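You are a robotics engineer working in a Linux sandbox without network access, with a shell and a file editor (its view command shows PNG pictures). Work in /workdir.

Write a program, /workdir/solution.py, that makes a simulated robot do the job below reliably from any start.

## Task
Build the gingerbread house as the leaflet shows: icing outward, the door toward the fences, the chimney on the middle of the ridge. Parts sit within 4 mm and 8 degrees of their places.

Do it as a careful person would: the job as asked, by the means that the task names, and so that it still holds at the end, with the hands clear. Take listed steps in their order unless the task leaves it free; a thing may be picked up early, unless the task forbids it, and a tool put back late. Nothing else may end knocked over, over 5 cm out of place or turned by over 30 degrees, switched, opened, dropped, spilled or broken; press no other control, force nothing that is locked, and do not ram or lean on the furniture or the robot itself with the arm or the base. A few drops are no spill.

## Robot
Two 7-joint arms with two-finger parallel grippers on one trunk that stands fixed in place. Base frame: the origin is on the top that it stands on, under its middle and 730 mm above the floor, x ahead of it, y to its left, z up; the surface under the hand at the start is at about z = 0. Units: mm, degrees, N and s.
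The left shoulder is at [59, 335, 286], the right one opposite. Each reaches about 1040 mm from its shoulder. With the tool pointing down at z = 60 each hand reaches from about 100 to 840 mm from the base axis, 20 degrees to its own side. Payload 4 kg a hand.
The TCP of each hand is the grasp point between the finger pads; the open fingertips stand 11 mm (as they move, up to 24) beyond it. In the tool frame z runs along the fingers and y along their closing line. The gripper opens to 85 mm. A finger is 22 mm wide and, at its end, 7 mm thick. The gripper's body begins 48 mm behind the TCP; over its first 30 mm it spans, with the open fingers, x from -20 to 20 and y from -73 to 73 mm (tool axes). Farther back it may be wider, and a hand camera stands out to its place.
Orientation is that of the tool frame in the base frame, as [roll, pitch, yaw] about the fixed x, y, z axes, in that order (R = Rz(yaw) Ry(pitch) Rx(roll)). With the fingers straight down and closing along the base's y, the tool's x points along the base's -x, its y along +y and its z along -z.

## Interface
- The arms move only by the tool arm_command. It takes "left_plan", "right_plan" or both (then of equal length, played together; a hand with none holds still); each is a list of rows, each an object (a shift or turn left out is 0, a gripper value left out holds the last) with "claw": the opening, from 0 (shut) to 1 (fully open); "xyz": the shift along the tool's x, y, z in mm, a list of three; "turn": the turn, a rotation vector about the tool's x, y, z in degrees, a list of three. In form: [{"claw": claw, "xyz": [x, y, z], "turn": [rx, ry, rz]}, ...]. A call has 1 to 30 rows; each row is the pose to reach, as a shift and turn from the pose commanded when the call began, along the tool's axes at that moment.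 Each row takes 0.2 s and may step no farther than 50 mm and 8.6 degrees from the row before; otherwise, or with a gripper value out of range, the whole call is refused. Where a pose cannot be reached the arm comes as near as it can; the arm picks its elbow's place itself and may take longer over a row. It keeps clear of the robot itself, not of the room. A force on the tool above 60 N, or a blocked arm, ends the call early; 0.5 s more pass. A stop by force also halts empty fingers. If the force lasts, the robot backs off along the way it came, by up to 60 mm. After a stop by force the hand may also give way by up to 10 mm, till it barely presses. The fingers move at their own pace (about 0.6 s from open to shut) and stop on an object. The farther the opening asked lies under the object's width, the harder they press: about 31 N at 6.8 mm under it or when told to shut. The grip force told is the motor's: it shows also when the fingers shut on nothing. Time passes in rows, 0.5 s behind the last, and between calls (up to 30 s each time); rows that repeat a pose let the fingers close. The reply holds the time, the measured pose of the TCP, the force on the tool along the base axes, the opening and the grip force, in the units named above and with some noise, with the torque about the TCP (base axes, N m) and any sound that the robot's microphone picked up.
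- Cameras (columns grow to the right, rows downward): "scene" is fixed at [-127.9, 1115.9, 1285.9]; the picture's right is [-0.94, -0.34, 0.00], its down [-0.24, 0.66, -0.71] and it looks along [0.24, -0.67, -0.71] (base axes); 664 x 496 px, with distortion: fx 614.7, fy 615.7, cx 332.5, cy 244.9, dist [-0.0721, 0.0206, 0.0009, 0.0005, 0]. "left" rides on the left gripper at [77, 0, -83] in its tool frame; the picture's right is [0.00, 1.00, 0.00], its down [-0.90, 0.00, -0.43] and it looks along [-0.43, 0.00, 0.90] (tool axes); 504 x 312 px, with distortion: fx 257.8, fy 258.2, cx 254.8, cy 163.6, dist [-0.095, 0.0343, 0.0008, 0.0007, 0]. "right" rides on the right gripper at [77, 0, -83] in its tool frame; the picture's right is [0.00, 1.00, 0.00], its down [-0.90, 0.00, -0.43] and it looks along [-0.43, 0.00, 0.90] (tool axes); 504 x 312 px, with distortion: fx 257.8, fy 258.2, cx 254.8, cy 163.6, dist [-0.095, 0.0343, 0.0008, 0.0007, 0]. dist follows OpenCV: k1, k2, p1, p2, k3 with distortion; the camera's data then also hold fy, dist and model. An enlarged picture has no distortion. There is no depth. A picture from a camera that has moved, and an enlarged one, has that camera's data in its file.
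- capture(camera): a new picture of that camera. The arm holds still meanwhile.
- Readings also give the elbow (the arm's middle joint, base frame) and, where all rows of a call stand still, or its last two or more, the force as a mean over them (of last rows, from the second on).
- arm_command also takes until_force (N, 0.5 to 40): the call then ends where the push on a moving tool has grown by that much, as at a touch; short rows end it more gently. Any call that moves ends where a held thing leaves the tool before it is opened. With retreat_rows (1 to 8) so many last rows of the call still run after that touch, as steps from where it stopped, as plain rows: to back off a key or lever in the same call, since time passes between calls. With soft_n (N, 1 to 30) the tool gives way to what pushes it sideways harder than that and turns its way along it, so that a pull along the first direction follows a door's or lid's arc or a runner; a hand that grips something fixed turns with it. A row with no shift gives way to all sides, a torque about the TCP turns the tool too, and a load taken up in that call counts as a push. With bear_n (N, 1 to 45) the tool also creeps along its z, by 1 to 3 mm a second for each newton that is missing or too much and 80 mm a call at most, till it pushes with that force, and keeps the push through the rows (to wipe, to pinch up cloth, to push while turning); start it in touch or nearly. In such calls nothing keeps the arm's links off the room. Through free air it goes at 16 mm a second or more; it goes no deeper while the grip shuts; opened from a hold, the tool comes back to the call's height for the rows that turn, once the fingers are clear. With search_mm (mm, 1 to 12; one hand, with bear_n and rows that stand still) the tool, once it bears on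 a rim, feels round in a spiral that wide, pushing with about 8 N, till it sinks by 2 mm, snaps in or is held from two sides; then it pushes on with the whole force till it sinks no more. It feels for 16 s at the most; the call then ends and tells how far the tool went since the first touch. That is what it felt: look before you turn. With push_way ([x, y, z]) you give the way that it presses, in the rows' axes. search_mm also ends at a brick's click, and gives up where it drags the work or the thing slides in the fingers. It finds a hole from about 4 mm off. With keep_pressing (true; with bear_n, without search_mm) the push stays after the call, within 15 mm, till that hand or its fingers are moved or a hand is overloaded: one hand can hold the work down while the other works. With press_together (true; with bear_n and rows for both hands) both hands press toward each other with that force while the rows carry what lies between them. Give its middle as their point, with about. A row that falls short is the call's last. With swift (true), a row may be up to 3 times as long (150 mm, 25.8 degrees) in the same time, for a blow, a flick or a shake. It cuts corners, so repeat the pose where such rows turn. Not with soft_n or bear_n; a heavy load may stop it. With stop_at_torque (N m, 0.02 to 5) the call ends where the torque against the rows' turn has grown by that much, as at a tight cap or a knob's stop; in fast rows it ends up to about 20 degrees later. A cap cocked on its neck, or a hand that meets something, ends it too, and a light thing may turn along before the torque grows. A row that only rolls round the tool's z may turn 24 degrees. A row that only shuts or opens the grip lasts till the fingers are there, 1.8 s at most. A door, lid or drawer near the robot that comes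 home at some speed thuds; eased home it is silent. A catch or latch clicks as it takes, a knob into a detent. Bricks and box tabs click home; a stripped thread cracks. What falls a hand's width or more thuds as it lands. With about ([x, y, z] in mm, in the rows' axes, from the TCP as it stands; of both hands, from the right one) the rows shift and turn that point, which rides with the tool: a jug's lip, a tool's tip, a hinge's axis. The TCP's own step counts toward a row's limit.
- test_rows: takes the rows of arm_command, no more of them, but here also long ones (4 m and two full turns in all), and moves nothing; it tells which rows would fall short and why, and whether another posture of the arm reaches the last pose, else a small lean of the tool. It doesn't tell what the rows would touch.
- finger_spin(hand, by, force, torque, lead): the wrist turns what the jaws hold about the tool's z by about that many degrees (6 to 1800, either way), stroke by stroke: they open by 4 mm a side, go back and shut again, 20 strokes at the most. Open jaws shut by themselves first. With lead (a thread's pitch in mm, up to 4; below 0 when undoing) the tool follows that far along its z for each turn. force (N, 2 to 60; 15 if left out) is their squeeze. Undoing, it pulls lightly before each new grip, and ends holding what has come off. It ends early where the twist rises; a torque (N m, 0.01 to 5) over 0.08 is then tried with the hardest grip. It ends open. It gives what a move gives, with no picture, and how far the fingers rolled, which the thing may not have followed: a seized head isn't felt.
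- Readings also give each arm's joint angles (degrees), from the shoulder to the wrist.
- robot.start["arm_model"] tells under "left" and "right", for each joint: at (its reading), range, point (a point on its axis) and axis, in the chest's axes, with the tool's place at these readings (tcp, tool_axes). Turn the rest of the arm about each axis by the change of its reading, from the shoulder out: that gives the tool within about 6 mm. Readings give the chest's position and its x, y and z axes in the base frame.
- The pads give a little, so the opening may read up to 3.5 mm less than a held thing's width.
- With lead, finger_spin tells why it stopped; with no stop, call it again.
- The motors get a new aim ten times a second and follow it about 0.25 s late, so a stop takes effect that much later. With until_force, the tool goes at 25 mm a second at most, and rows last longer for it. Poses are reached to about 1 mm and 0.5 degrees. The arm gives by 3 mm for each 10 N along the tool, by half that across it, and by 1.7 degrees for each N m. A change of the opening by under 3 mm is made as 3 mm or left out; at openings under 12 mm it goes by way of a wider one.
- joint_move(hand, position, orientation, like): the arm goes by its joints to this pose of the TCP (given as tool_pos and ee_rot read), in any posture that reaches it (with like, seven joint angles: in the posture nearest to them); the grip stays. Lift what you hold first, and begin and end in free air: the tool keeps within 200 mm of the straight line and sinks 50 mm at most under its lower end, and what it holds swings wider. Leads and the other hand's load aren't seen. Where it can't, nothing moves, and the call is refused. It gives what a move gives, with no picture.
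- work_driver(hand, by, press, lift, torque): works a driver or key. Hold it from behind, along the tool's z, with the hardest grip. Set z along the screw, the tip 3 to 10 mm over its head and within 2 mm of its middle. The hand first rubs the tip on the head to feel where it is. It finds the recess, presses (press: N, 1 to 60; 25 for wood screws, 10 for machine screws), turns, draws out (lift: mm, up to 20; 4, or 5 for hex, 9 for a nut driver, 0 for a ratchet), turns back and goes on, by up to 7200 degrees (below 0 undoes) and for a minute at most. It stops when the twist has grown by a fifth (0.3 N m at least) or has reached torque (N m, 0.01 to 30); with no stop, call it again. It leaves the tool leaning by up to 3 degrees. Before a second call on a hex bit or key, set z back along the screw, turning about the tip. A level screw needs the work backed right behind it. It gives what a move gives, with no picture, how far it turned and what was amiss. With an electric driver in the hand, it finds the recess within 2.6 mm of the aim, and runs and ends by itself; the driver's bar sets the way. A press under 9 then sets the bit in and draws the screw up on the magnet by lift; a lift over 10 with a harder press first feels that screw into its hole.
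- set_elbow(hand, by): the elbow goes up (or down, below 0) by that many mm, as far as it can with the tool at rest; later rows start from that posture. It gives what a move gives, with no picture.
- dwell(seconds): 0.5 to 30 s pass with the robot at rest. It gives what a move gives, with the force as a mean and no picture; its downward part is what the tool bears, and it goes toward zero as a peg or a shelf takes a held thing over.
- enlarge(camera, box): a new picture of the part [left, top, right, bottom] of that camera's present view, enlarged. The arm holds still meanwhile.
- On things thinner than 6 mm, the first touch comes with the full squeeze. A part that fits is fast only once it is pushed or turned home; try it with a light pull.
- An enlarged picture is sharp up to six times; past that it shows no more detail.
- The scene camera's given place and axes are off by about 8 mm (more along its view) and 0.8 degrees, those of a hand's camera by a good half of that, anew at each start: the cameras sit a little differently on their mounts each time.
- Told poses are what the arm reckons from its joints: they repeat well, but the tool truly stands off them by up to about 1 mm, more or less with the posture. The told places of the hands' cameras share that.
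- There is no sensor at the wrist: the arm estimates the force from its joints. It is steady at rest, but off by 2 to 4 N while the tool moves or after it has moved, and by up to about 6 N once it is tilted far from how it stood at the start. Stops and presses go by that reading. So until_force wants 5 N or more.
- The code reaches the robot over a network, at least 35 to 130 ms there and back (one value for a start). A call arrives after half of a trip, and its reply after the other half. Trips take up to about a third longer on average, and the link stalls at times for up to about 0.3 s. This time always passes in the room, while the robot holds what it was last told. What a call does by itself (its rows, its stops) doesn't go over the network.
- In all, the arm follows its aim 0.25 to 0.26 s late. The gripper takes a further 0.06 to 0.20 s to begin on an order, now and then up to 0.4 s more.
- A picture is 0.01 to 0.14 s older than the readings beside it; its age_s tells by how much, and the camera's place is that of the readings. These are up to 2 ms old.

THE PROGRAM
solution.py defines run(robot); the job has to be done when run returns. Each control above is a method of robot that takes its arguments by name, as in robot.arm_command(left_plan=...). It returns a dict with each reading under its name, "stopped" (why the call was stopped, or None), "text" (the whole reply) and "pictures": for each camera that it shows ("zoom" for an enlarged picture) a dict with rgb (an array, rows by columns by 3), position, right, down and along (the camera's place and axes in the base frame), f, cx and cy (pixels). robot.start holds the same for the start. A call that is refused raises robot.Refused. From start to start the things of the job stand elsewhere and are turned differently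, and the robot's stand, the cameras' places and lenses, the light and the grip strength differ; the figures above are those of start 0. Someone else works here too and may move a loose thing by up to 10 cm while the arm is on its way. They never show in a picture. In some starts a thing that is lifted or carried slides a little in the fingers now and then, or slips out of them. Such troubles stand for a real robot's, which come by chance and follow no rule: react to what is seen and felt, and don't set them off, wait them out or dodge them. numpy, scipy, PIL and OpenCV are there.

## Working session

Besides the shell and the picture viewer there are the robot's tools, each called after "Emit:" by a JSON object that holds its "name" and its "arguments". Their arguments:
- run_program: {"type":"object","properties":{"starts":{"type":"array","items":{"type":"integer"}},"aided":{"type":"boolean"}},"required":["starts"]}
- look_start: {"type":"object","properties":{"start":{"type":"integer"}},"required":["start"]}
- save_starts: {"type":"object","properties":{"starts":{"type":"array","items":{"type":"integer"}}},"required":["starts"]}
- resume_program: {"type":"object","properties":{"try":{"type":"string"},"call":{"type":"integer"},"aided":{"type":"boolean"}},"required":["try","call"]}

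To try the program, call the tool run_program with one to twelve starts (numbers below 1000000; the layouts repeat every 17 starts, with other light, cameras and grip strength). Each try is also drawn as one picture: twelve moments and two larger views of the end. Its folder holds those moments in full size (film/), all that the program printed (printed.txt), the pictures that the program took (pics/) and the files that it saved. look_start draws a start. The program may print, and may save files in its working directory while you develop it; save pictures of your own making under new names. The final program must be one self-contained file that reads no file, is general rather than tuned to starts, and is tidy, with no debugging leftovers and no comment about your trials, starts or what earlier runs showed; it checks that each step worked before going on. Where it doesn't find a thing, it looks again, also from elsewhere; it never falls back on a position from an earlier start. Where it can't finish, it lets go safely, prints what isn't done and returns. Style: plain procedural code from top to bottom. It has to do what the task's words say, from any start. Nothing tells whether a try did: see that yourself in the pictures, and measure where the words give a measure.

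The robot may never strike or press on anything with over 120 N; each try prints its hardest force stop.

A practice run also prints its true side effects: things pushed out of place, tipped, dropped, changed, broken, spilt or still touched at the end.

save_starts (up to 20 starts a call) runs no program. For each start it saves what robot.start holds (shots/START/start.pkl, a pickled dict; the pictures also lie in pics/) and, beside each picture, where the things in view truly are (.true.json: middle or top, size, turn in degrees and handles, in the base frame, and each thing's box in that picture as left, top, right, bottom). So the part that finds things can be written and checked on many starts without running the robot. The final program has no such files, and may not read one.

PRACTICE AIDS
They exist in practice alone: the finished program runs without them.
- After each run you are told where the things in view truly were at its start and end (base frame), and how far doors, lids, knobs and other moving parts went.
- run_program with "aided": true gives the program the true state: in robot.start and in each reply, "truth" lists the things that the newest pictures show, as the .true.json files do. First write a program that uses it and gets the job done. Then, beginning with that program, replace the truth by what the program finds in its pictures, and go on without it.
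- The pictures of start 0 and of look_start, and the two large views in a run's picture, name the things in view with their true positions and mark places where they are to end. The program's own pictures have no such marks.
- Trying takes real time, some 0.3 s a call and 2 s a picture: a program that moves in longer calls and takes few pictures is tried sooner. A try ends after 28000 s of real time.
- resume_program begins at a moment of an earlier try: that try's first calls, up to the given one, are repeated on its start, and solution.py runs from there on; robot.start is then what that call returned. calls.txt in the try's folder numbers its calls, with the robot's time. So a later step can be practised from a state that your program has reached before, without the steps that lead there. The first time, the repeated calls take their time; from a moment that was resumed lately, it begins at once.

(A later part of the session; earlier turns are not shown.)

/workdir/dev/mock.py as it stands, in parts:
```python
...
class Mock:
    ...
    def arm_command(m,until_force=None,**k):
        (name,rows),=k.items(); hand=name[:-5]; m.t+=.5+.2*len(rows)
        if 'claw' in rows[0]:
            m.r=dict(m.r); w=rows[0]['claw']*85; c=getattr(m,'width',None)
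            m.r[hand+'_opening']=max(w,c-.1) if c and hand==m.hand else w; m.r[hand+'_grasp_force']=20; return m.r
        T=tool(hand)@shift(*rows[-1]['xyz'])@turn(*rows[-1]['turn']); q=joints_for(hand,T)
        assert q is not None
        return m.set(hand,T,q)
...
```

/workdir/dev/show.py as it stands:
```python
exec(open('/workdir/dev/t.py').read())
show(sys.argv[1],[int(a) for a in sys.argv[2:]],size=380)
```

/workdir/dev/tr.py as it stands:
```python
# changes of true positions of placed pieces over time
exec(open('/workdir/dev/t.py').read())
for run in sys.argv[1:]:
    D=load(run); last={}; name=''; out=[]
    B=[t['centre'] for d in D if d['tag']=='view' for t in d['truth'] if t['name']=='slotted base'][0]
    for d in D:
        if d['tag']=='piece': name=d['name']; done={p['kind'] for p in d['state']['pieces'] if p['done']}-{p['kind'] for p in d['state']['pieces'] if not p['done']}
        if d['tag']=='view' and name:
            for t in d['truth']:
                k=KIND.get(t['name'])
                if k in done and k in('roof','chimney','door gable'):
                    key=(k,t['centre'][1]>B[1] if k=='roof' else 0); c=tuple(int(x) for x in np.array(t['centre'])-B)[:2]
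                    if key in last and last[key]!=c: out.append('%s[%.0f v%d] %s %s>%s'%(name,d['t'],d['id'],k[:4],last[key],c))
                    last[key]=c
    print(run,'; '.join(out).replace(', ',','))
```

```bash
cd /workdir/dev; python3 tr.py 020_start{73,81,89,97,105,113,121,129,137,145,153,169} 2>&1 | cut -c1-420; cat t.py
```

```text
020_start73 chimney[638 v167] door (-16,0)>(-17,0); right fir[752 v188] door (-17,0)>(-16,0)
020_start81 left roof[468 v112] door (-16,0)>(-17,0); right fir[657 v162] chim (35,0)>(36,0)
020_start89 
020_start97 left fence[790 v189] roof (34,44)>(35,44); left fence[790 v189] chim (35,0)>(36,0); left fence[814 v190] door (-17,0)>(-16,0); left fence[814 v190] roof (35,44)>(36,44)
020_start105 
020_start113 left roof[436 v110] door (-16,0)>(-17,0); chimney[528 v132] roof (35,-43)>(36,-43)
020_start121 right wall[368 v92] door (-16,0)>(-17,0); chimney[654 v152] roof (35,-44)>(34,-44)
020_start129 left roof[417 v106] door (-16,0)>(-17,0); left fir[582 v142] chim (35,0)>(36,0); right fir[647 v168] door (-17,0)>(-16,0)
020_start137 
020_start145 right roof[454 v112] door (-17,0)>(-16,1); right roof[488 v120] door (-16,1)>(-17,1)
020_start153 
020_start169 
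import sys, pickle, time
src=''.join(open('/workdir/dev/'+f).read() for f in ('a_head.py','b_model.py','c_see.py','d_arm.py','e_move.py','f_find.py','g_build.py'))
exec(compile(src,'sol','exec'))
np.set_printoptions(precision=2,suppress=True,linewidth=180)
def reset():
    S['mount']={h:np.zeros(6) for h in SIDE}; S['balance']={h:np.ones(3,np.float32) for h in SIDE}
def views_of(s):
    V=pickle.load(open(f'/workdir/runs/008_start{s}/views.pkl','rb')); out=[]
    for x in V:
        S['reading']=x['reading']; v=make_view(x['pic'],x['hand'],np.vstack([arm_balls(h) for h in SIDE]+[STAND])); v['tag']=x['tag']; v['truth']=x['truth']; v['zoom']='dist' not in x['pic']; out.append(v)
    return out
KIND={'door gable':'door gable','window gable':'window gable','gingerbread wall':'wall','gingerbread fir':'fir','gingerbread fence':'fence','gingerbread roof':'roof','gingerbread chimney':'chimney','candy lamp':'lamp','slotted base':'base'}
def true_parts(views):
    out={}
    for v in views:
        for t in v['truth']:
            k=KIND.get(t['name'])
            if k: out[(k,tuple(t['centre']))]=t
    res=[]
    for (k,c),t in out.items():
        if k=='base': T=shift(c[0],c[1],34)
        elif k in('roof','chimney'): T=shift(*c)@turn(z=t['yaw'])@(turn(z=90) if k=='chimney' else np.eye(4))@shift(*-MODELS[k]['mid'])
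        else: T=shift(c[0]+(2 if k=='door gable' else 0),c[1],12)
        res.append((k,T,t))
    return res
def draw(view,items,solids=[],crop=None,found=True):
    im=view['image'][...,::-1].copy(); pts=[]
    z=1
    for kind,T in items:
        rows=match(kind,T,view,solids,1.5)
        if not len(rows): continue
        px=project(view['K'],view['camera'],put(T,rows[:,:3]))[0]; e=misses(rows,T,view['K'],view['camera']); pts.append(np.c_[px,e,rows[:,7]])
    if not pts: return im if not crop else np.zeros((crop,crop,3),np.uint8)
    pts=np.vstack(pts); o=np.zeros(2)
    if crop:
        c=(pts[:,:2].max(0)+pts[:,:2].min(0))/2; h=np.ptp(pts[:,:2],axis=0).max()/2*1.15+10; z=crop/2/h; o=c-h
        im=cv2.warpAffine(im,np.array([[z,0,-o[0]*z],[0,z,-o[1]*z]]),(crop,crop),flags=cv2.INTER_CUBIC)
    for u,w,e,s in pts:
        col=(255,0,255) if s<.1 else (0,255,0) if abs(e)<.5 else (255,255,0) if e>0 else (255,0,0)
        cv2.circle(im,(int((u-o[0])*z*16),int((w-o[1])*z*16)),20,col,-1,cv2.LINE_AA,4)
    return im
def sheet(ims,cols,name='/tmp/m.png'):
    ims=list(ims)+[ims[0]*0]*(-len(ims)%cols)
    cv2.imwrite(name,np.vstack([np.hstack(ims[i:i+cols]) for i in range(0,len(ims),cols)]))
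def prepared(s):
    reset(); V=views_of(s); P=true_parts(V); B=[T for k,T,t in P if k=='base'][0]
    for h in SIDE:
        vs=[v for v in V if v['hand']==h and v['tag'] in('over','cal')]
        white_balance(h,vs,B)
        b,sh=calibrate(h,vs,B)
        for v in V:
            if v['hand']==h: v['camera']=v['told']@step_of(S['mount'][h])
    return V,P,B
def rack(k,T):
    w={'door gable':60,'window gable':60,'wall':45,'fence':35,'fir':9,'lamp':5}[k]
    s=block(oblong(-10,10,-w-7,w+7),0,14,WHITE,0); return (s,T@s['at'])
def all_solids(P,skip=None):
    return [x for kk,TT,t in P if TT is not skip for x in solids_of(kk,TT)]+[rack(kk,TT) for kk,TT,t in P if kk not in('base','roof','chimney')]
def why(hand,q,riding,solids,robot):
    b=arm_at(hand,q,riding); G=[room_gap(b),solid_gap(b,solids),ball_gap(b,robot)]
    return ' '.join('%s %.0f(#%d/%d at %s)'%(n,g.min(),g.argmin(),len(riding),b[g.argmin(),:3].round().astype(int).tolist()) for n,g in zip(('room','solid','robot'),G) if g.min()<28)
def why_route(hand,T):
    start,end=np.array(S['reading'][hand+'_joint angles']),joints_for(hand,T)
    scene=riding_on(hand),standing(S['held'].get(hand)),rest_of_robot(hand)
    print('route',hand,start.round(),end.round(),tool(hand)[:3,3],T[:3,3]); print(' first',why(hand,start,*scene),'| last',why(hand,end,*scene))
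    first,last=gaps(hand,[start,end],*scene)
    for height in [0,*range(120,540,80)]:
        raised=[joints_for(hand,shift(z=height-P[2,3])@P) for P in (tool(hand),T) if P[2,3]<height-15]
        if any(q is None for q in raised): print('  ',height,'no ik'); continue
        stops=[start,*raised,end]
        path=np.vstack([np.linspace(a,b,int(np.abs(b-a).max()/2.5)+2) for a,b in zip(stops,stops[1:])])
        need=np.minimum(np.minimum(first+.6*np.abs(path-start).max(1),last+.6*np.abs(path-end).max(1))-4,25)
        g=gaps(hand,path,*scene)-need; i=g.argmin(); print('  ',height,'%d/%d need %.0f'%(i,len(path),need[i]),why(hand,path[i],*scene))
def load(run):
    D=[]
    with open(f'/workdir/runs/{run}/dump.pkl','rb') as f:
        while True:
            try: D.append(pickle.load(f))
            except Exception: break
    return D
def get_views(D,pairs):
    raw={d['id']:d for d in D if d['tag']=='view'}; out=[]
    for i,cam in pairs:
        d=raw[i]; v=make_view({**d['pic'],'rgb':cv2.imdecode(d['pic']['rgb'],1)},d['hand'],d['balls'].astype(float)); v['id']=i; v['truth']=d['truth']
        if cam is not None: v['camera']=cam
        out.append(v)
    return out
def fit_of(D,vid):
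    d=[d for d in D if d['tag']=='fit' and vid in [i for i,_ in d['views']]][-1]
    S.update(d['state']); V=get_views(D,d['views'])
    ps=[p for p in S['pieces'] if p['kind']==d['kind'] and p['T'] is not None]
    piece=min(ps,key=lambda p:np.linalg.norm(p['T'][:3,3]-d['starts'][0][:3,3])) if ps else None
    if piece and np.linalg.norm(piece['T'][:3,3]-d['starts'][0][:3,3])>30: piece=None
    return d,V,standing(piece)
def show(run,vids,size=480,cols=4,base=False):
    D=load(run); ims=[]
    for vid in vids:
        d,V,sol=fit_of(D,vid)
        for v in V:
            im=draw(v,[(d['kind'],d['T'])],sol,size); cv2.putText(im,'%d %s'%(v['id'],v['hand']),(3,14),0,.5,(0,255,0),1); ims.append(im)
    sheet(ims,cols)
```

```bash
cd /workdir/dev; python3 show.py 020_start97 172 180 182 184 200 224; cat c_see.py
```

```text
# ---------------------------------------------------------------- pictures

def make_view(picture, hand, balls):
    """A picture without distortion, with its camera and the balls that stand for the robot at that moment."""
    f, cx, cy = picture['f'], picture['cx'] - .5, picture['cy'] - .5
    K = np.array([[f, 0, cx], [0, picture.get('fy', f), cy], [0, 0, 1]])
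    image = np.ascontiguousarray(picture['rgb'])
    inside = np.ones(image.shape[:2], np.uint8)
    if picture.get('dist') is not None:
        size = (int(image.shape[1] * 2.15), int(image.shape[0] * 2.15))
        lens, K = K, np.array([[2 * f, 0, size[0] / 2], [0, 2 * f, size[1] / 2], [0, 0, 1]])
        maps = cv2.initUndistortRectifyMap(lens, np.array(picture['dist'], float), None, K, size, cv2.CV_32FC1)
        image = cv2.remap(image, *maps, cv2.INTER_CUBIC, borderMode=cv2.BORDER_REPLICATE)
        inside = cv2.remap(inside, *maps, cv2.INTER_NEAREST)
    told = shift(*picture['position'])
    u, _, v = np.linalg.svd(np.array([picture['right'], picture['down'], picture['along']], float).T)
    told[:3, :3] = u @ v
    inside = cv2.erode(inside, np.ones((9, 9), np.uint8), borderValue=0)
    return dict(image=cv2.GaussianBlur(image, (0, 0), .8), inside=inside, K=K, told=told, hand=hand, balls=balls,
                camera=told @ step_of(S['mount'][hand]))


def project(K, camera, points):
    p = put(inv(camera), points) @ K.T
    return p[..., :2] / np.maximum(p[..., 2:], 1e-3), p[..., 2]


def sample(image, pixels):
    pixels = np.clip(pixels, -1e4, 1e4).astype(np.float32)
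    return cv2.remap(image, pixels.reshape(len(pixels), -1, 2), None, cv2.INTER_LINEAR)


def soft(x, low, high):
    return np.clip((x - low) / (high - low), 0, 1)


def tints(rgb, hand):
    """How much each pixel looks like gingerbread, icing, red, green and yellow candy."""
    r, g, b = np.moveaxis(rgb.astype(np.float32) * S['balance'][hand] + np.float32(3), -1, 0)
    red, warm = (r - g) / (r + g), (g - b) / (g + b)
    lit = soft(r + g + b, 30, 60)
    candy, sour = soft(red - warm, .14, .28), soft(red - warm, -.16, -.3)
    return np.stack([soft(1.5 * red - .5 * warm, .09, .27) * (1 - candy) * (1 - sour) * lit,
                     soft(red + warm, .2, .08) * soft(r + g + b, 150, 260),
                     candy * lit, soft(red, .04, -.05) * soft(warm, .12, .22) * lit,
                     sour * soft(red, .02, .06) * soft(red, .32, .2)], -1)


def solids_of(kind, T):
    return [(s, T @ s['at']) for s in MODELS[kind]['slabs']]


def hidden(points, view, solids):
    """Which points the solids or the robot hide from the camera."""
    eye = view['camera'][:3, 3]
    reach = np.linalg.norm(eye - points, axis=1)
    rays = (eye - points) / reach[:, None]
    to = view['balls'][:, :3] - points[:, None]
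    t = np.einsum('nbk,nk->nb', to, rays)
    out = ((t > 0) & (t < reach[:, None]) & ((to * to).sum(-1) - t * t < view['balls'][:, 3] ** 2)).any(1)
    for s, T in solids:
        p, d = put(inv(T), points), rays @ T[:3, :3]
        ends = (s['box'][:, None] - p) / np.where(np.abs(d) < 1e-6, 1e-6, d)
        near, far = np.maximum(ends.min(0).max(1), 0), np.minimum(ends.max(0).min(1), reach)
        i = np.flatnonzero((far - near > .3) & ~out)
        if len(i):
            t = near[i, None] + (far - near)[i, None] * np.linspace(.05, .95, 8)
            q = (p[i, None] + d[i, None] * t[..., None]).reshape(-1, 3)
            out[i] = (slab_gap(s, q).reshape(len(i), -1) < -.15).any(1)
    return out


def facing_edges(kind, eye):
    """The model's edges that show from eye, their places and the way that leads out across each."""
    E = MODELS[kind]['edges']
    sight = unit(eye - E[:, :3])
    f1, f2 = (sight * E[:, 6:9]).sum(1), (sight * E[:, 9:12]).sum(1)
    keep = np.where(E[:, 12] == OUTLINE, f1 * f2 < 0, f1 > .25) & (np.abs((sight * E[:, 3:6]).sum(1)) < .9)
    E = E[keep]
    across = unit(np.cross(sight[keep], E[:, 3:6]))
    outward = E[:, 9:12] + E[:, 6:9] * (E[:, 12:13] == OUTLINE)
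    across *= np.where((across * outward).sum(1) < 0, -1, 1)[:, None]
    return E, E[:, :3] + E[:, 14:15] * across, across


def match(kind, T, view, solids, reach):
    """Seeks each visible edge of a model within reach of where it should lie in a picture.

    Gives rows of the model's point, the edge's normal in the picture, where along that normal it was found,
    mm per pixel, and how sure that is (0 where nothing was found).
    """
    E, local, across = facing_edges(kind, put(inv(T), view['camera'][:3, 3]))
    P = put(T, local)
    pixel, depth = project(view['K'], view['camera'], P)
    keep = (depth > 40) & (sample(view['inside'], pixel)[:, 0] > 0) if len(P) else np.zeros(0, bool)
    if keep.any():
        lifted = local + np.where(E[:, 12:13] == OUTLINE, across * .8, E[:, 6:9] * .5)
        keep[keep] = ~hidden(put(T, lifted[keep]), view, solids_of(kind, T) + solids)
    if keep.sum() < 3:
        return np.zeros((0, 8))
    E, local, P, pixel, depth, across = E[keep], local[keep], P[keep], pixel[keep], depth[keep], across[keep]
    tangent = unit(project(view['K'], view['camera'], P + E[:, 3:6] @ T[:3, :3].T)[0] - pixel)
    normal = tangent @ [[0, 1], [-1, 0]]
    normal *= np.sign(((project(view['K'], view['camera'], P + across @ T[:3, :3].T)[0] - pixel) * normal).sum(1))[:, None]
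    scale = depth / view['K'][0, 0]
    pitch = max(.15, np.median(scale) * .6)
    side = int(round(max(1.3, 2.6 * np.median(scale)) / pitch))
    n = int(np.ceil(reach / pitch)) + 2 * side
    offsets = np.arange(-n, n + 1) * pitch
    line = pixel[:, None] + normal[:, None] * (offsets / scale[:, None])[..., None]
    rgb = np.mean([sample(view['image'], line + (tangent * a / scale[:, None])[:, None]) for a in (-.7, 0, .7)], 0)
    rgb = gaussian_filter1d(rgb, 1., axis=1)
    rows, colour = np.arange(len(E)), E[:, 13].astype(int)
    every = tints(rgb, view['hand'])
    tint, brown = every[rows, :, colour], every[..., BROWN]
    in_shade = np.isin(colour, (RED, YELLOW))[:, None] * brown + ((colour == WHITE) & (E[:, 12] == OUTLINE))[:, None] * (1 - brown)
    inner, outer = soft(np.roll(tint + .4 * in_shade, side, 1), .1, .6), np.roll(tint, -side, 1)
    level = np.log(rgb + 12)
    jump = np.roll(level, side, 1) - np.roll(level, -side, 1)
    contrast = np.linalg.norm(jump, axis=-1) + 2 * np.abs(jump[..., 0] - jump[..., 1])
    shape = np.linalg.norm(np.gradient(rgb, axis=1), axis=-1)
    strength = soft(contrast, .08, .6) * inner * (1 - np.where(colour == BROWN, .5, .8)[:, None] * outer)
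    pale = (colour == WHITE) & (E[:, 12] != STRIPE)
    shape[pale] = -np.gradient(rgb[pale, :, 2], axis=1)
    strength[pale] = (soft(jump[..., 2], .04, .3) * inner)[pale]
    thin = E[:, 12] == STRIPE
    wide = int(round(side * .6 + 1.1 / pitch))
    blue = gaussian_filter1d(rgb[thin, :, 2], .6 / pitch, axis=1)
    shape[thin] = 2 * blue - np.roll(blue, wide, 1) - np.roll(blue, -wide, 1)
    strength[thin] = soft(np.log((blue + 12) / (np.maximum(np.roll(blue, wide, 1), np.roll(blue, -wide, 1)) + 12)), .04, .3)
    peak = (shape >= np.roll(shape, 1, 1)) & (shape > np.roll(shape, -1, 1)) & (np.abs(offsets) <= reach)
    peak &= shape > .45 * np.max([np.roll(shape, k, 1) for k in range(-side, side + 1)], 0)
    best = np.argmax(peak * strength * (1 - .5 * (offsets / reach) ** 2), 1).clip(1, 2 * n - 1)
    a, b, c = shape[rows, best - 1], shape[rows, best], shape[rows, best + 1]
    found = offsets[best] + pitch * np.clip(.5 * (a - c) / np.minimum(a - 2 * b + c, -1e-6), -.5, .5)
    return np.c_[local, normal, (pixel * normal).sum(1) + found / scale, scale, (peak * strength)[rows, best]]


def misses(rows, T, K, camera):
    """How far, in mm, the model's edges lie from those found."""
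    return ((project(K, camera, put(T, rows[:, :3]))[0] * rows[:, 3:5]).sum(1) - rows[:, 5]) * rows[:, 6]


def settle(residuals, weights, slack, x, scale):
    """Robust Gauss-Newton steps from x; slack tells how far each unknown is expected to lie from 0."""
    for _ in range(4):
        r = residuals(x)
        J = np.array([residuals(x + .01 * e) - r for e in np.eye(len(x))]).T / .01
        w = weights / (1 + (r / scale) ** 2) ** 2 / (2 * scale) ** 2
        x = x - np.linalg.solve(J.T @ (J * w[:, None]) + np.diag(1 / slack ** 2), J.T @ (w * r) + x / slack ** 2)
    return x


def fit(kind, T, views, solids, slack=(8, 8, 8, 8, 8, 8), reaches=(6, 4, 2.5, 1.5, 1.5), about=None):
    """Fits a model's pose to pictures. Gives the pose, the share of its visible edges found there, and their number.

    slack is along and about the axes of the pose `about`, by default the base frame's axes at the model's middle.
    """
    about = shift(*put(T, MODELS[kind]['mid'])) if about is None else about
    rest, x = inv(about) @ T, np.zeros(6)
    for reach in reaches:
        found = [(match(kind, T, v, solids, reach), v) for v in views]
        found = [(rows, v) for rows, v in found if len(rows)]
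        if not found:
            return T, 0., 0
        every = np.vstack([rows for rows, _ in found])

        def residuals(x):
            pose = about @ step_of(x) @ rest
            return np.concatenate([misses(rows, pose, v['K'], v['camera']) for rows, v in found])

        x = settle(residuals, every[:, 7] / (.5 + every[:, 6]) ** 2, np.array(slack, float), x, reach / 2.5)
        T = about @ step_of(x) @ rest
    return T, float(np.mean(soft(every[:, 7], 0, .3) * soft(np.abs(residuals(x)), 1.3, .6))), len(every)


def calibrate(hand, views, base):
    """Finds how a hand's camera sits on its mount, and the base, from several views of the base."""
    x = np.r_[S['mount'][hand], np.zeros(6), np.zeros(3 * len(views))]
    slack = np.r_[[5] * 3, [.8] * 3, 20, 20, 10, .05, .05, 10, [.15] * 3 * len(views)]

    def camera(x, i):
        return shift(*x[12 + 3 * i:15 + 3 * i]) @ views[i]['told'] @ step_of(x[:6])

    for reach in (12, 8, 5, 3, 2, 1.5):
        for i, v in enumerate(views):
            v['camera'] = camera(x, i)
        found = [match('base', base @ step_of(x[6:12]), v, [], reach) for v in views]

        def residuals(x):
            pose = base @ step_of(x[6:12])
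            return np.concatenate([misses(rows, pose, views[i]['K'], camera(x, i)) for i, rows in enumerate(found)])

        weights = np.concatenate([rows[:, 7] for rows in found])
        x = settle(residuals, weights, slack, x, reach / 2.5)
    S['mount'][hand] = x[:6]
    for v in views:
        v['camera'] = v['told'] @ step_of(x[:6])
    return base @ step_of(x[6:12]), np.mean((weights > .2) & (np.abs(residuals(x)) < .8))


def white_balance(hand, views, base):
    marks = MODELS['base']['marks']
    top = put(base, marks[marks[:, 6] == WHITE, :3])
    rgb = np.vstack([sample(v['image'], project(v['K'], v['camera'], top)[0])[:, 0] for v in views]).astype(float)
    rgb = rgb[rgb.min(1) > 60]
    rgb = rgb[rgb.max(1) <= max(250, np.percentile(rgb.max(1), 20))]
    cast = np.median(rgb / rgb.mean(1, keepdims=True), 0)
    S['balance'][hand] = (1 / cast).astype(np.float32)


def tint_map(view):
    """The tints of a picture at half its size; thin pale lines count as icing."""
    if 'tints' not in view:
        rgb = cv2.pyrDown(view['image'])
        t = tints(rgb, view['hand'])
        blue = np.log(rgb[..., 2] + np.float32(12))
        size = int(view['K'][0, 0] / 170) * 2 + 1
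        line = soft(cv2.morphologyEx(blue, cv2.MORPH_TOPHAT, np.ones((size, size), np.uint8)), .12, .55)
        t[..., WHITE] *= soft(cv2.morphologyEx(blue, cv2.MORPH_BLACKHAT, np.ones((2 * size + 1,) * 2, np.uint8)), .3, .1)
        line = cv2.dilate(line, np.ones((2, 2), np.uint8)) * (1 - t[..., RED])
        t[..., WHITE] = np.maximum(t[..., WHITE], line)
        t = np.dstack([t, line]) * view['inside'][::2, ::2, None]
        view['tints'] = cv2.GaussianBlur(t.astype(np.float32), (0, 0), view['K'][0, 0] / 600)
    return view['tints']


def uncovered(view, solids):
    """A mask at the size of the tints that is 0 where the solids show."""
    mask = view['inside'][::2, ::2].copy()
    for s, T in solids:
        ends = [project(view['K'], view['camera'], put(T, np.c_[np.full(len(s['core']), x), s['core']])) for x in s['box'][:, 0]]
        depth = min(d.min() for _, d in ends)
        if depth > 30:
            a, b = (np.round(p / 2).astype(np.int32) for p, _ in ends)
            for shape in [a, b, *np.stack([a, np.roll(a, 1, 0), np.roll(b, 1, 0), b], 1)]:
                cv2.fillPoly(mask, [shape], 0)
                cv2.polylines(mask, [shape], True, 0, int((s['rounded'] + 1) * view['K'][0, 0] / depth) + 1)
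    return mask


def unexplained(view, solids):
    """The tints of a picture without the known pieces and the base's white, and last where anything can be seen."""
    mask = uncovered(view, [(s, T) for s, T in solids if s['colour'] != WHITE or s['half'] < 5])
    for ball, (pixel, depth) in zip(view['balls'], zip(*project(view['K'], view['camera'], view['balls'][:, :3]))):
        if depth > ball[3] + 15 and ball[2] > 150:
            cv2.circle(mask, np.round(pixel / 2).astype(int).tolist(), int(ball[3] * view['K'][0, 0] / depth / 2), 0, -1)
    t = np.dstack([tint_map(view), np.ones_like(mask)]) * mask[..., None]
    t[..., WHITE] *= uncovered(view, solids)
    return t.astype(np.float32)


def template(kind, T, eye):
    """Points, tints and weights that give a high sum where the model stands as T."""
    eye = put(inv(T), eye)
    marks = MODELS[kind]['marks']
    marks = marks[(unit(eye - marks[:, :3]) * marks[:, 3:6]).sum(1) > .15]
    E, local, across = facing_edges(kind, eye)
    rim = np.c_[local + 5 * across, E[:, 13]][E[:, 12] == OUTLINE][::2]
    rows = [np.zeros((0, 5))]
    for colour in set(marks[:, 6]) - {AROUND}:
        own = marks[marks[:, 6] == colour, :3]
        rest = np.vstack([rim[rim[:, 3] == colour, :3], marks[marks[:, 6] != colour, :3]])
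        for points, weight in ((own, 1), (rest, -1)):
            points = points[::len(points) // 70 + 1]
            if len(points):
                rows.append(np.c_[points, np.tile([colour, weight * min(1, len(own) / 12) / len(points)], (len(points), 1))])
    rows = np.vstack(rows)
    return put(T, rows[:, :3]), rows[:, 3].astype(int), rows[:, 4].astype(np.float32)


def sweep(kind, rests, views, solids, region, count):
    """Slides a model over region (x0, x1, y0, y1) in each of its resting poses; gives the likeliest poses."""
    cell, n = 3., 50
    pad = int(MODELS[kind]['radius'] / cell) + 5
    hits, maps = [], [unexplained(v, solids) for v in views]
    for x0 in np.arange(region[0], region[1], n * cell):
        for y0 in np.arange(region[2], region[3], n * cell):
            middle = shift(x0 + n * cell / 2, y0 + n * cell / 2)
            score, cover = np.zeros((2, len(rests), AROUND, n, n), np.float32)
            for v, tint in zip(views, maps):
                onto = np.diag([.5, .5, 1]) @ v['K'] @ inv(v['camera'])[:3]
                corners = put(middle, np.c_[ring(60, n=6), np.full(6, 30)])
                pixel, depth = project(v['K'], v['camera'], corners)
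                if not (sample(v['inside'], pixel)[:, 0] * (depth > 50) * (depth < 600)).any():
                    continue
                shapes = [template(kind, middle @ T, v['camera'][:3, 3]) for T in rests]
                cells = [np.round((p - middle[:3, 3]) / cell).astype(int) for p, _, _ in shapes]
                levels = np.unique(np.concatenate([c[:, 2] for c in cells]))
                planes = [onto @ [[cell, 0, x0 - pad * cell], [0, cell, y0 - pad * cell], [0, 0, z * cell], [0, 0, 1]] for z in levels]
                stack = np.array([cv2.warpPerspective(tint, H, (n + 2 * pad,) * 2, flags=cv2.INTER_LINEAR | cv2.WARP_INVERSE_MAP)
                                  for H in planes]).transpose(0, 3, 1, 2).copy()
                windows = np.lib.stride_tricks.sliding_window_view(stack, (n, n), (2, 3))
                for k, (c, (_, colour, weight)) in enumerate(zip(cells, shapes)):
                    j, i = (c[:, :2] + pad).clip(0, 2 * pad).T
                    level = np.searchsorted(levels, c[:, 2])
                    for t in set(colour):
                        m = colour == t
                        score[k, t] += np.einsum('m,mij->ij', weight[m], windows[level[m], t, i[m], j[m]])
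                        m = np.flatnonzero(m & (weight > 0))
                        cover[k, t] += weight[m].sum() * windows[level[m[::6]], AROUND, i[m[::6]], j[m[::6]]].mean(0)
            say = cover / (cover + .3)
            score = np.exp((say * np.log(np.maximum(score / (cover + .5), 0) + .03)).sum(1) / (say.sum(1) + 1e-3)) * say.max(1)
            best = score.max(0)
            for i, j in np.argwhere((best == cv2.dilate(best, np.ones((7, 7), np.uint8))) & (best > .08)):
                hits.append((best[i, j], shift(x0 + j * cell, y0 + i * cell) @ rests[score[:, i, j].argmax()]))
    kept = []
    for score, T in sorted(hits, key=lambda h: -h[0]):
        if len(kept) < count and all(np.linalg.norm(put(T, MODELS[kind]['mid']) - put(K, MODELS[kind]['mid'])) > 10 for _, K in kept):
            kept.append((score, T))
    return kept


def looks_right(kind, T, views, solids):
    """How well the colours in the pictures agree with a model at this pose, from 0 to 1; the hand's shade is left out."""
    marks = MODELS[kind]['marks']
    marks = marks[marks[:, 6] != AROUND]
    points, seen = put(T, marks[:, :3] + .6 * marks[:, 3:6]), []
    for v in views:
        pixel, depth = project(v['K'], v['camera'], points)
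        ok = (unit(v['camera'][:3, 3] - points) * (marks[:, 3:6] @ T[:3, :3].T)).sum(1) > .3
        ok &= (depth > 40) & (sample(v['inside'], pixel)[:, 0] > 0)
        ok &= (marks[:, 6] == BROWN) | (ball_gap(np.c_[points, np.zeros(len(points))], v['balls']) > 18)
        if ok.any():
            ok[ok] = ~hidden(points[ok], v, solids_of(kind, T) + solids)
        if ok.any():
            colour = marks[ok, 6].astype(int)
            seen.append(np.c_[colour, sample(tint_map(v), pixel[ok] / 2)[np.arange(ok.sum()), 0, colour]])
    seen = np.vstack(seen + [np.zeros((0, 2))])
    shares = [soft(seen[seen[:, 0] == c, 1].mean(), .03, .45) for c in range(AROUND) if (seen[:, 0] == c).sum() > 7]
    return float(np.prod(shares) ** .5) if shares else .3


def resting(kind, tip, floor, yaws):
    """Poses of a model tipped by `tip`, on a floor, with its middle over the origin, one for each yaw."""
    m = MODELS[kind]
    skin = moved_balls(tip, m['skin'])
    rest = shift(*-put(tip, m['mid'])[:2], floor - (skin[:, 2] - skin[:, 3]).min()) @ tip
    return [turn(z=yaw) @ rest for yaw in yaws]
```

View /tmp/m.png

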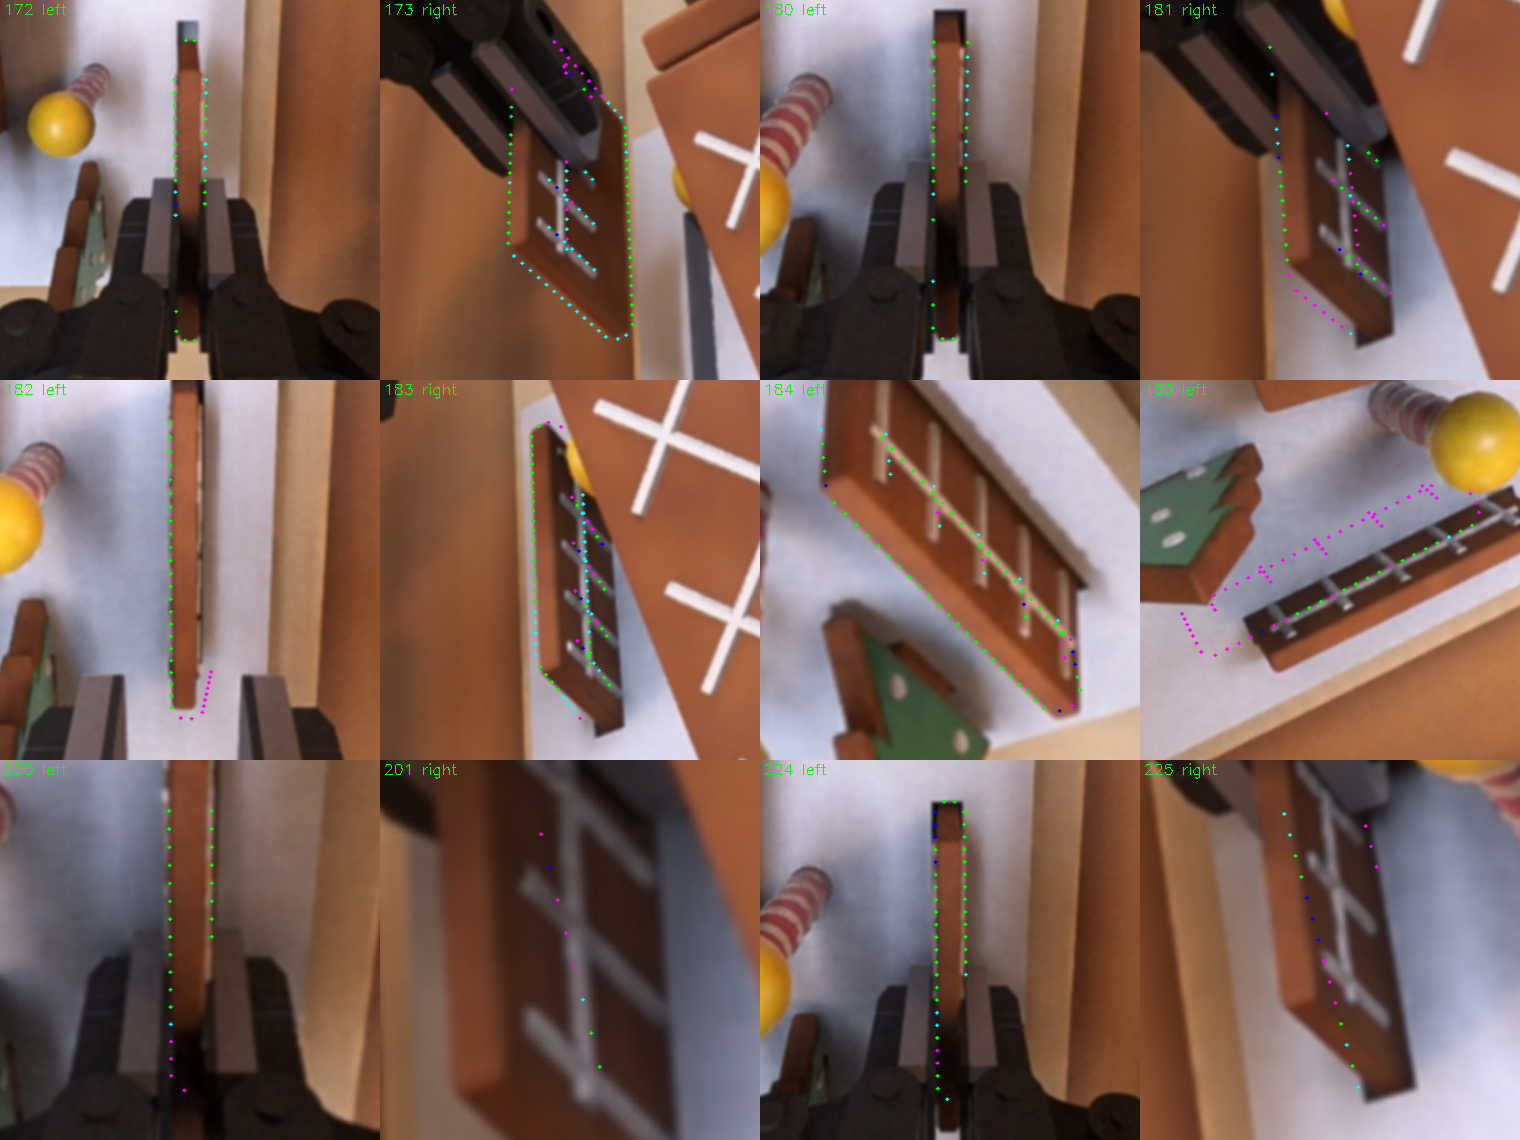

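```bash
cd /workdir/runs/020_start97; ls; grep -n "" calls.txt | sed -n '430,452p' | cut -c1-220; cd ..; grep -h "squeeze" 020_*/log.txt 018_*/log.txt | awk '{print $3,$4}' | sort | uniq -c | sort -k1nr | head -30
```

```text
calls.txt
dump.pkl
film
film.png
log.txt
pics
printed.txt
solution.py
430:430 709.4 s arm_command
431:431 709.5 s enlarge
432:432 710.8 s arm_command
433:433 712.0 s arm_command
434:434 713.3 s arm_command
435:435 714.5 s arm_command
436:436 715.7 s arm_command
437:437 716.9 s arm_command
438:438 718.0 s arm_command
439:439 719.2 s arm_command
440:440 720.6 s arm_command
441:441 721.8 s arm_command
442:442 723.0 s arm_command
443:443 724.1 s arm_command
444:444 725.5 s arm_command
445:445 727.3 s arm_command
446:446 730.3 s joint_move
447:447 733.0 s joint_move
448:448 734.5 s arm_command
449:449 738.0 s joint_move
450:450 738.1 s enlarge
451:451 738.2 s enlarge
452:452 740.3 s arm_command
    109 True 6.2
     78 True 6
     49 True 18
     23 True 14
     13 True 26.2
      4 True 23.7
      4 True 32.2
      3 True 17.5
      3 True 25.6
      3 True 4.8
      3 True 5.6
      2 True 23.5
      2 True 44.7
      2 True 5.8
      1 True 24.3
      1 True 25.0
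      1 True 31.0
      1 True 44.1
```

```bash
cd /workdir; cat > solution.py <<'E'
def run(robot):
    def jaws(o, n=2):
        r = robot.arm_command(left_plan=[{'claw': o / 85}] * n)
        if o < 10: print('%.1f ask %.1f open %.1f force %.1f ft %s %s' % (r['t'], o, r['left_opening'], r['left_grasp_force'], r['left_ft_force'], r['stopped']))
        return r
    for u in (.8, 1, 1, 1.2, 1.4, 1.7, 2.2):
        jaws(7 - u)
        jaws(15)
E
grep -h -B3 "squeeze True \(4.8\|5.6\|5.8\|17.5\|23.5\|25.6\|25.0\)" runs/020_*/log.txt runs/018_*/log.txt | grep -v still | cut -c1-90
```

```text
 302   grip right w 7 lean 0 yaw -91
 330   squeeze True 5.6 6.5 3.8
--
 580   #344 arm_command ['stopped in row 2 (left hand): the held thing left the tool; the 
 592   squeeze True 23.5 24.8 7.1
--
 676   grip right w 28.5 lean 0 yaw 90
 700   squeeze True 23.5 24.8 6.3
--
 521   #317 arm_command ['stopped in row 2 (left hand): the held thing left the tool; the 
 529   squeeze True 25.0 26.4 4.3
--
 816   grip right w 7 lean 8 yaw 90
 838   squeeze True 5.8 6.5 2.1
--
 286   grip right w 7 lean 0 yaw -90
 311   squeeze True 5.6 6.3 4.9
--
 381   grip right w 21 lean 0 yaw -66
 410   squeeze True 17.5 20.0 7.0
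--
 688   grip left w 7 lean 8 yaw -90
 726   squeeze True 4.8 5.2 6.0
--
 790   #487 arm_command ['stopped in row 2 (left hand): the held thing left the tool; the 
 807   squeeze True 4.8 5.2 6.0
--
 860   grip left w 7 lean 8 yaw -92
 883   squeeze True 5.6 5.2 4.0
--
 442   grip right w 21 lean 20 yaw 25
 456   squeeze True 17.5 20.0 6.9
--
 487   grip left w 28.5 lean 0 yaw -31
 505   squeeze True 25.6 26.9 3.4
--
 681   grip right w 7 lean 0 yaw -91
 713   squeeze True 5.8 6.8 2.6
--
 491   grip left w 28.5 lean 20 yaw -15
 506   squeeze True 25.6 27.5 4.2
--
 539   grip right w 28.5 lean 0 yaw 85
 558   squeeze True 25.6 27.7 6.1
--
 736   grip left w 7 lean 15 yaw 90
 774   squeeze True 4.8 5.7 6.1
--
 435   grip right w 21 lean 20 yaw 30
 448   squeeze True 17.5 20.0 7.8
```

Emit:
{"name": "resume_program", "arguments": {"try": "020_start97", "call": 431, "aided": true}}

```text
start 97: the program ran to its end; ended at 727 s after 14 calls; force stops 0; side effects: none; picture: runs/021_start97/film.png
truly, at the start (base frame, mm): door gable middle [470.0, 240.0, 76.0], turned -90.0 degrees; window gable middle [472.0, -300.0, 76.0], turned -90.0 degrees; gingerbread wall middle [412.0, 230.0, 49.0], turned -90.0 degrees; gingerbread wall middle [412.0, -290.0, 49.0], turned -90.0 degrees; gingerbread fir middle [357.0, 290.0, 53.0], turned -90.0 degrees; gingerbread fir middle [357.0, -350.0, 53.0], turned -90.0 degrees; gingerbread fence middle [357.0, 180.0, 32.0], turned -90.0 degrees; gingerbread fence middle [357.0, -240.0, 32.0], turned -90.0 degrees; gingerbread roof middle [248.0, 216.0, 25.0], turned 74.0 degrees; gingerbread roof middle [232.0, -312.0, 25.0], turned -88.0 degrees; gingerbread chimney middle [429.0, 323.0, 36.0],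 turned -132.0 degrees; red t-shirt middle [669.0, -317.0, 31.0], its own corners (two of the hem, then the upper outer ends) [[646.0, -346.0, 1.0], [654.0, -283.0, 1.0], [645.0, -230.0, 1.0], [707.0, -356.0, 1.0]], the middle of its top edge [681.0, -295.0, 58.0], 20% lying open; gingerbread leaflet middle [666.0, 17.0, 133.0], turned -91.0 degrees; slotted base middle [332.0, -30.0, 23.0], turned -90.0 degrees; pastry board middle [357.0, -30.0, 13.0], turned -90.0 degrees; folded blue t-shirt middle [658.0, -566.0, 31.0], turned -91.0 degrees
truly, at the end (base frame, mm): door gable middle [315.0, -30.0, 84.0], turned -90.0 degrees; window gable middle [417.0, -30.0, 84.0], turned 90.0 degrees; gingerbread wall middle [367.0, 26.0, 57.0], turned -180.0 degrees; gingerbread wall middle [367.0, -87.0, 57.0], turned 0.0 degrees; gingerbread fir middle [282.0, 68.0, 61.0], turned -90.0 degrees; gingerbread fir middle [282.0, -128.0, 61.0], turned -90.0 degrees; gingerbread fence middle [356.0, 180.0, 32.0], turned -90.0 degrees; gingerbread fence middle [357.0, -240.0, 32.0], turned -90.0 degrees; gingerbread roof middle [366.0, 14.0, 127.0], turned 90.0 degrees; gingerbread roof middle [367.0, -74.0, 127.0], turned -90.0 degrees; gingerbread chimney middle [367.0, -30.0, 170.0], turned 90.0 degrees; candy lamp middle [279.0, 10.0, 58.0], turned 29.0 degrees; slotted base middle [332.0, -30.0, 23.0], turned -90.0 degrees; pastry board middle [357.0, -30.0, 13.0], turned -90.0 degrees; gingerbread leaflet middle [666.0, 17.0, 133.0], turned -91.0 degrees
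truly, parts that move: top right linen drawer slides from 0 (shut) to 304 (open) mm: 0 at the start, 0 to 0 on the way, 0 at the end; high right linen drawer slides from 0 (shut) to 304 (open) mm: 0 at the start, 0 to 0 on the way, 0 at the end
710.7 ask 6.2 open 5.2 force 27.6 ft [-2.7, 0.1, 1.7] None
713.2 ask 6.0 open 6.0 force 0.1 ft [-2.8, 0.1, 1.6] None
715.6 ask 6.0 open 6.0 force 0.0 ft [-2.8, 0.0, 1.7] None
718.0 ask 5.8 open 6.0 force 0.1 ft [-2.8, 0.0, 1.7] None
720.5 ask 5.6 open 6.0 force 0.2 ft [-2.4, 0.4, -0.3] None
722.9 ask 5.3 open 5.2 force 5.5 ft [-2.4, 0.3, -0.3] None
725.4 ask 4.8 open 5.2 force 6.6 ft [-2.3, 0.4, -0.3] None
```

```bash
cd /workdir; cat > solution.py <<'E'
def run(robot):
    def jaws(o, n=2):
        r = robot.arm_command(left_plan=[{'claw': o / 85}] * n)
        print('%.1f ask %.1f open %.1f force %.1f ft %s %s' % (r['t'], o, r['left_opening'], r['left_grasp_force'], r['left_ft_force'], r['stopped']))
        return r
    robot.dwell(seconds=1.37)
    for u in (.8, .8):
        jaws(7 - u)
        jaws(23)
E
```

```text
(no output)
```

Emit:
{"name": "resume_program", "arguments": {"try": "020_start97", "call": 431, "aided": true}}

```text
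start 97: the program ran to its end; ended at 716 s after 5 calls; force stops 0; side effects: none; picture: runs/022_start97/film.png
truly, at the start (base frame, mm): door gable middle [470.0, 240.0, 76.0], turned -90.0 degrees; window gable middle [472.0, -300.0, 76.0], turned -90.0 degrees; gingerbread wall middle [412.0, 230.0, 49.0], turned -90.0 degrees; gingerbread wall middle [412.0, -290.0, 49.0], turned -90.0 degrees; gingerbread fir middle [357.0, 290.0, 53.0], turned -90.0 degrees; gingerbread fir middle [357.0, -350.0, 53.0], turned -90.0 degrees; gingerbread fence middle [357.0, 180.0, 32.0], turned -90.0 degrees; gingerbread fence middle [357.0, -240.0, 32.0], turned -90.0 degrees; gingerbread roof middle [248.0, 216.0, 25.0], turned 74.0 degrees; gingerbread roof middle [232.0, -312.0, 25.0], turned -88.0 degrees; gingerbread chimney middle [429.0, 323.0, 36.0], turned -132.0 degrees; red t-shirt middle [669.0, -317.0, 31.0], its own corners (two of the hem, then the upper outer ends) [[646.0, -346.0, 1.0], [654.0, -283.0, 1.0], [645.0, -230.0, 1.0], [707.0, -356.0, 1.0]], the middle of its top edge [681.0, -295.0, 58.0], 20% lying open; gingerbread leaflet middle [666.0, 17.0, 133.0], turned -91.0 degrees; slotted base middle [332.0, -30.0, 23.0], turned -90.0 degrees; pastry board middle [357.0, -30.0, 13.0], turned -90.0 degrees; folded blue t-shirt middle [658.0, -566.0, 31.0], turned -91.0 degrees
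truly, at the end (base frame, mm): door gable middle [315.0, -30.0, 84.0], turned -90.0 degrees; window gable middle [417.0, -30.0, 84.0], turned 90.0 degrees; gingerbread wall middle [367.0, -87.0, 57.0], turned 0.0 degrees; gingerbread fir middle [282.0, 68.0, 61.0], turned -90.0 degrees; gingerbread fir middle [282.0, -128.0, 61.0], turned -90.0 degrees; gingerbread fence middle [356.0, 179.0, 32.0], turned -90.0 degrees; gingerbread fence middle [357.0, -240.0, 32.0], turned -90.0 degrees; gingerbread roof middle [366.0, 14.0, 127.0], turned 90.0 degrees; gingerbread roof middle [367.0, -74.0, 127.0], turned -90.0 degrees; gingerbread chimney middle [367.0, -30.0, 170.0], turned 90.0 degrees; candy lamp middle [279.0, 10.0, 58.0], turned 29.0 degrees; slotted base middle [332.0, -30.0, 23.0], turned -90.0 degrees; pastry board middle [357.0, -30.0, 13.0], turned -90.0 degrees; gingerbread leaflet middle [666.0, 17.0, 133.0], turned -91.0 degrees
712.7 ask 6.2 open 5.2 force 27.2 ft [-2.6, 0.2, 2.1] None
713.8 ask 23.0 open 23.2 force 0.0 ft [-1.5, -0.8, 1.7] None
715.0 ask 6.2 open 6.4 force 0.1 ft [-1.5, -0.7, 1.5] None
716.4 ask 23.0 open 23.2 force 0.0 ft [-1.5, -0.9, 1.6] None
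```

```bash
cd /workdir; cat > solution.py <<'E'
def run(robot):
    def jaws(o, n=2):
        r = robot.arm_command(left_plan=[{'claw': o / 85}] * n)
        print('%.1f ask %.1f open %.1f force %.1f ft %s %s' % (r['t'], o, r['left_opening'], r['left_grasp_force'], r['left_ft_force'], r['left_tool_pos']))
        return r
    for o in (18, 14, 10.5, 7.4, 15, 6.8, 15, 6.5, 15, 6.2, 23):
        jaws(o)
E
```

```text
(no output)
```

Emit:
{"name": "resume_program", "arguments": {"try": "020_start97", "call": 431, "aided": true}}

```text
start 97: the program ran to its end; ended at 723 s after 11 calls; force stops 0; side effects: none; picture: runs/023_start97/film.png
truly, at the start (base frame, mm): door gable middle [470.0, 240.0, 76.0], turned -90.0 degrees; window gable middle [472.0, -300.0, 76.0], turned -90.0 degrees; gingerbread wall middle [412.0, 230.0, 49.0], turned -90.0 degrees; gingerbread wall middle [412.0, -290.0, 49.0], turned -90.0 degrees; gingerbread fir middle [357.0, 290.0, 53.0], turned -90.0 degrees; gingerbread fir middle [357.0, -350.0, 53.0], turned -90.0 degrees; gingerbread fence middle [357.0, 180.0, 32.0], turned -90.0 degrees; gingerbread fence middle [357.0, -240.0, 32.0], turned -90.0 degrees; gingerbread roof middle [248.0, 216.0, 25.0], turned 74.0 degrees; gingerbread roof middle [232.0, -312.0, 25.0], turned -88.0 degrees; gingerbread chimney middle [429.0, 323.0, 36.0], turned -132.0 degrees; red t-shirt middle [669.0, -317.0, 31.0], its own corners (two of the hem, then the upper outer ends) [[646.0, -346.0, 1.0], [654.0, -283.0, 1.0], [645.0, -230.0, 1.0], [707.0, -356.0, 1.0]], the middle of its top edge [681.0, -295.0, 58.0], 20% lying open; gingerbread leaflet middle [666.0, 17.0, 133.0], turned -91.0 degrees; slotted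 base middle [332.0, -30.0, 23.0], turned -90.0 degrees; pastry board middle [357.0, -30.0, 13.0], turned -90.0 degrees; folded blue t-shirt middle [658.0, -566.0, 31.0], turned -91.0 degrees
truly, at the end (base frame, mm): door gable middle [315.0, -30.0, 84.0], turned -90.0 degrees; window gable middle [417.0, -30.0, 84.0], turned 90.0 degrees; gingerbread wall middle [367.0, -87.0, 57.0], turned 0.0 degrees; gingerbread fir middle [282.0, 68.0, 61.0], turned -90.0 degrees; gingerbread fir middle [282.0, -128.0, 61.0], turned -90.0 degrees; gingerbread fence middle [357.0, 180.0, 32.0], turned -90.0 degrees; gingerbread fence middle [357.0, -240.0, 32.0], turned -90.0 degrees; gingerbread roof middle [366.0, 14.0, 127.0], turned 90.0 degrees; gingerbread roof middle [367.0, -74.0, 127.0], turned -90.0 degrees; gingerbread chimney middle [367.0, -30.0, 170.0], turned 90.0 degrees; candy lamp middle [279.0, 10.0, 58.0], turned 29.0 degrees; slotted base middle [332.0, -30.0, 23.0], turned -90.0 degrees; pastry board middle [357.0, -30.0, 13.0], turned -90.0 degrees; gingerbread leaflet middle [666.0, 17.0, 133.0], turned -91.0 degrees
710.7 ask 18.0 open 17.6 force 0.1 ft [-1.9, -0.2, 3.5] [356.6, 189.4, 56.7]
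711.7 ask 14.0 open 13.6 force 0.0 ft [-2.0, -0.2, 3.4] [356.6, 189.4, 56.6]
712.6 ask 10.5 open 10.4 force 0.1 ft [-1.9, -0.3, 3.4] [356.6, 189.4, 56.6]
714.1 ask 7.4 open 7.2 force 0.6 ft [-1.7, -0.5, 3.7] [356.9, 189.4, 56.7]
715.3 ask 15.0 open 15.2 force 0.1 ft [-2.2, -1.0, 1.9] [356.2, 188.4, 56.6]
716.5 ask 6.8 open 6.8 force 1.9 ft [0.1, -0.8, 1.5] [356.8, 188.6, 56.6]
717.6 ask 15.0 open 14.8 force 0.0 ft [0.2, -1.9, 2.2] [355.8, 189.2, 56.5]
719.0 ask 6.5 open 6.8 force 3.3 ft [2.9, -0.5, 2.4] [356.5, 188.9, 56.7]
720.2 ask 15.0 open 14.4 force 0.1 ft [-0.1, 0.6, 0.3] [356.4, 188.9, 56.6]
721.4 ask 6.2 open 7.2 force 0.1 ft [-0.3, 0.7, 0.2] [356.6, 188.9, 56.6]
722.6 ask 23.0 open 23.2 force 0.0 ft [-0.6, 0.7, 0.1] [356.6, 188.9, 56.6]
```

```bash
cd /workdir; cat > solution.py <<'E'
def run(robot):
    def jaws(o, n=2):
        return robot.arm_command(left_plan=[{'claw': o / 85}] * n)
    for seq in ((10.5, 6.2), (9.5, 6.2), (10.5, 6.5), (10.5, 6.0), (15, 6.2), (23, 6.5), (23, 6.2)):
        out = []
        for k in range(8):
            for o in seq:
                r = jaws(o)
            out.append('%.1f/%.1f' % (r['left_opening'], r['left_grasp_force']))
            jaws(23)
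            robot.arm_command(left_plan=[{'xyz': [0, [.5, .5, -.5, -.5, -.5, -.5, .5, .5][k], 0]}])
        print(seq, *out)
E
```

```text
(no output)
```

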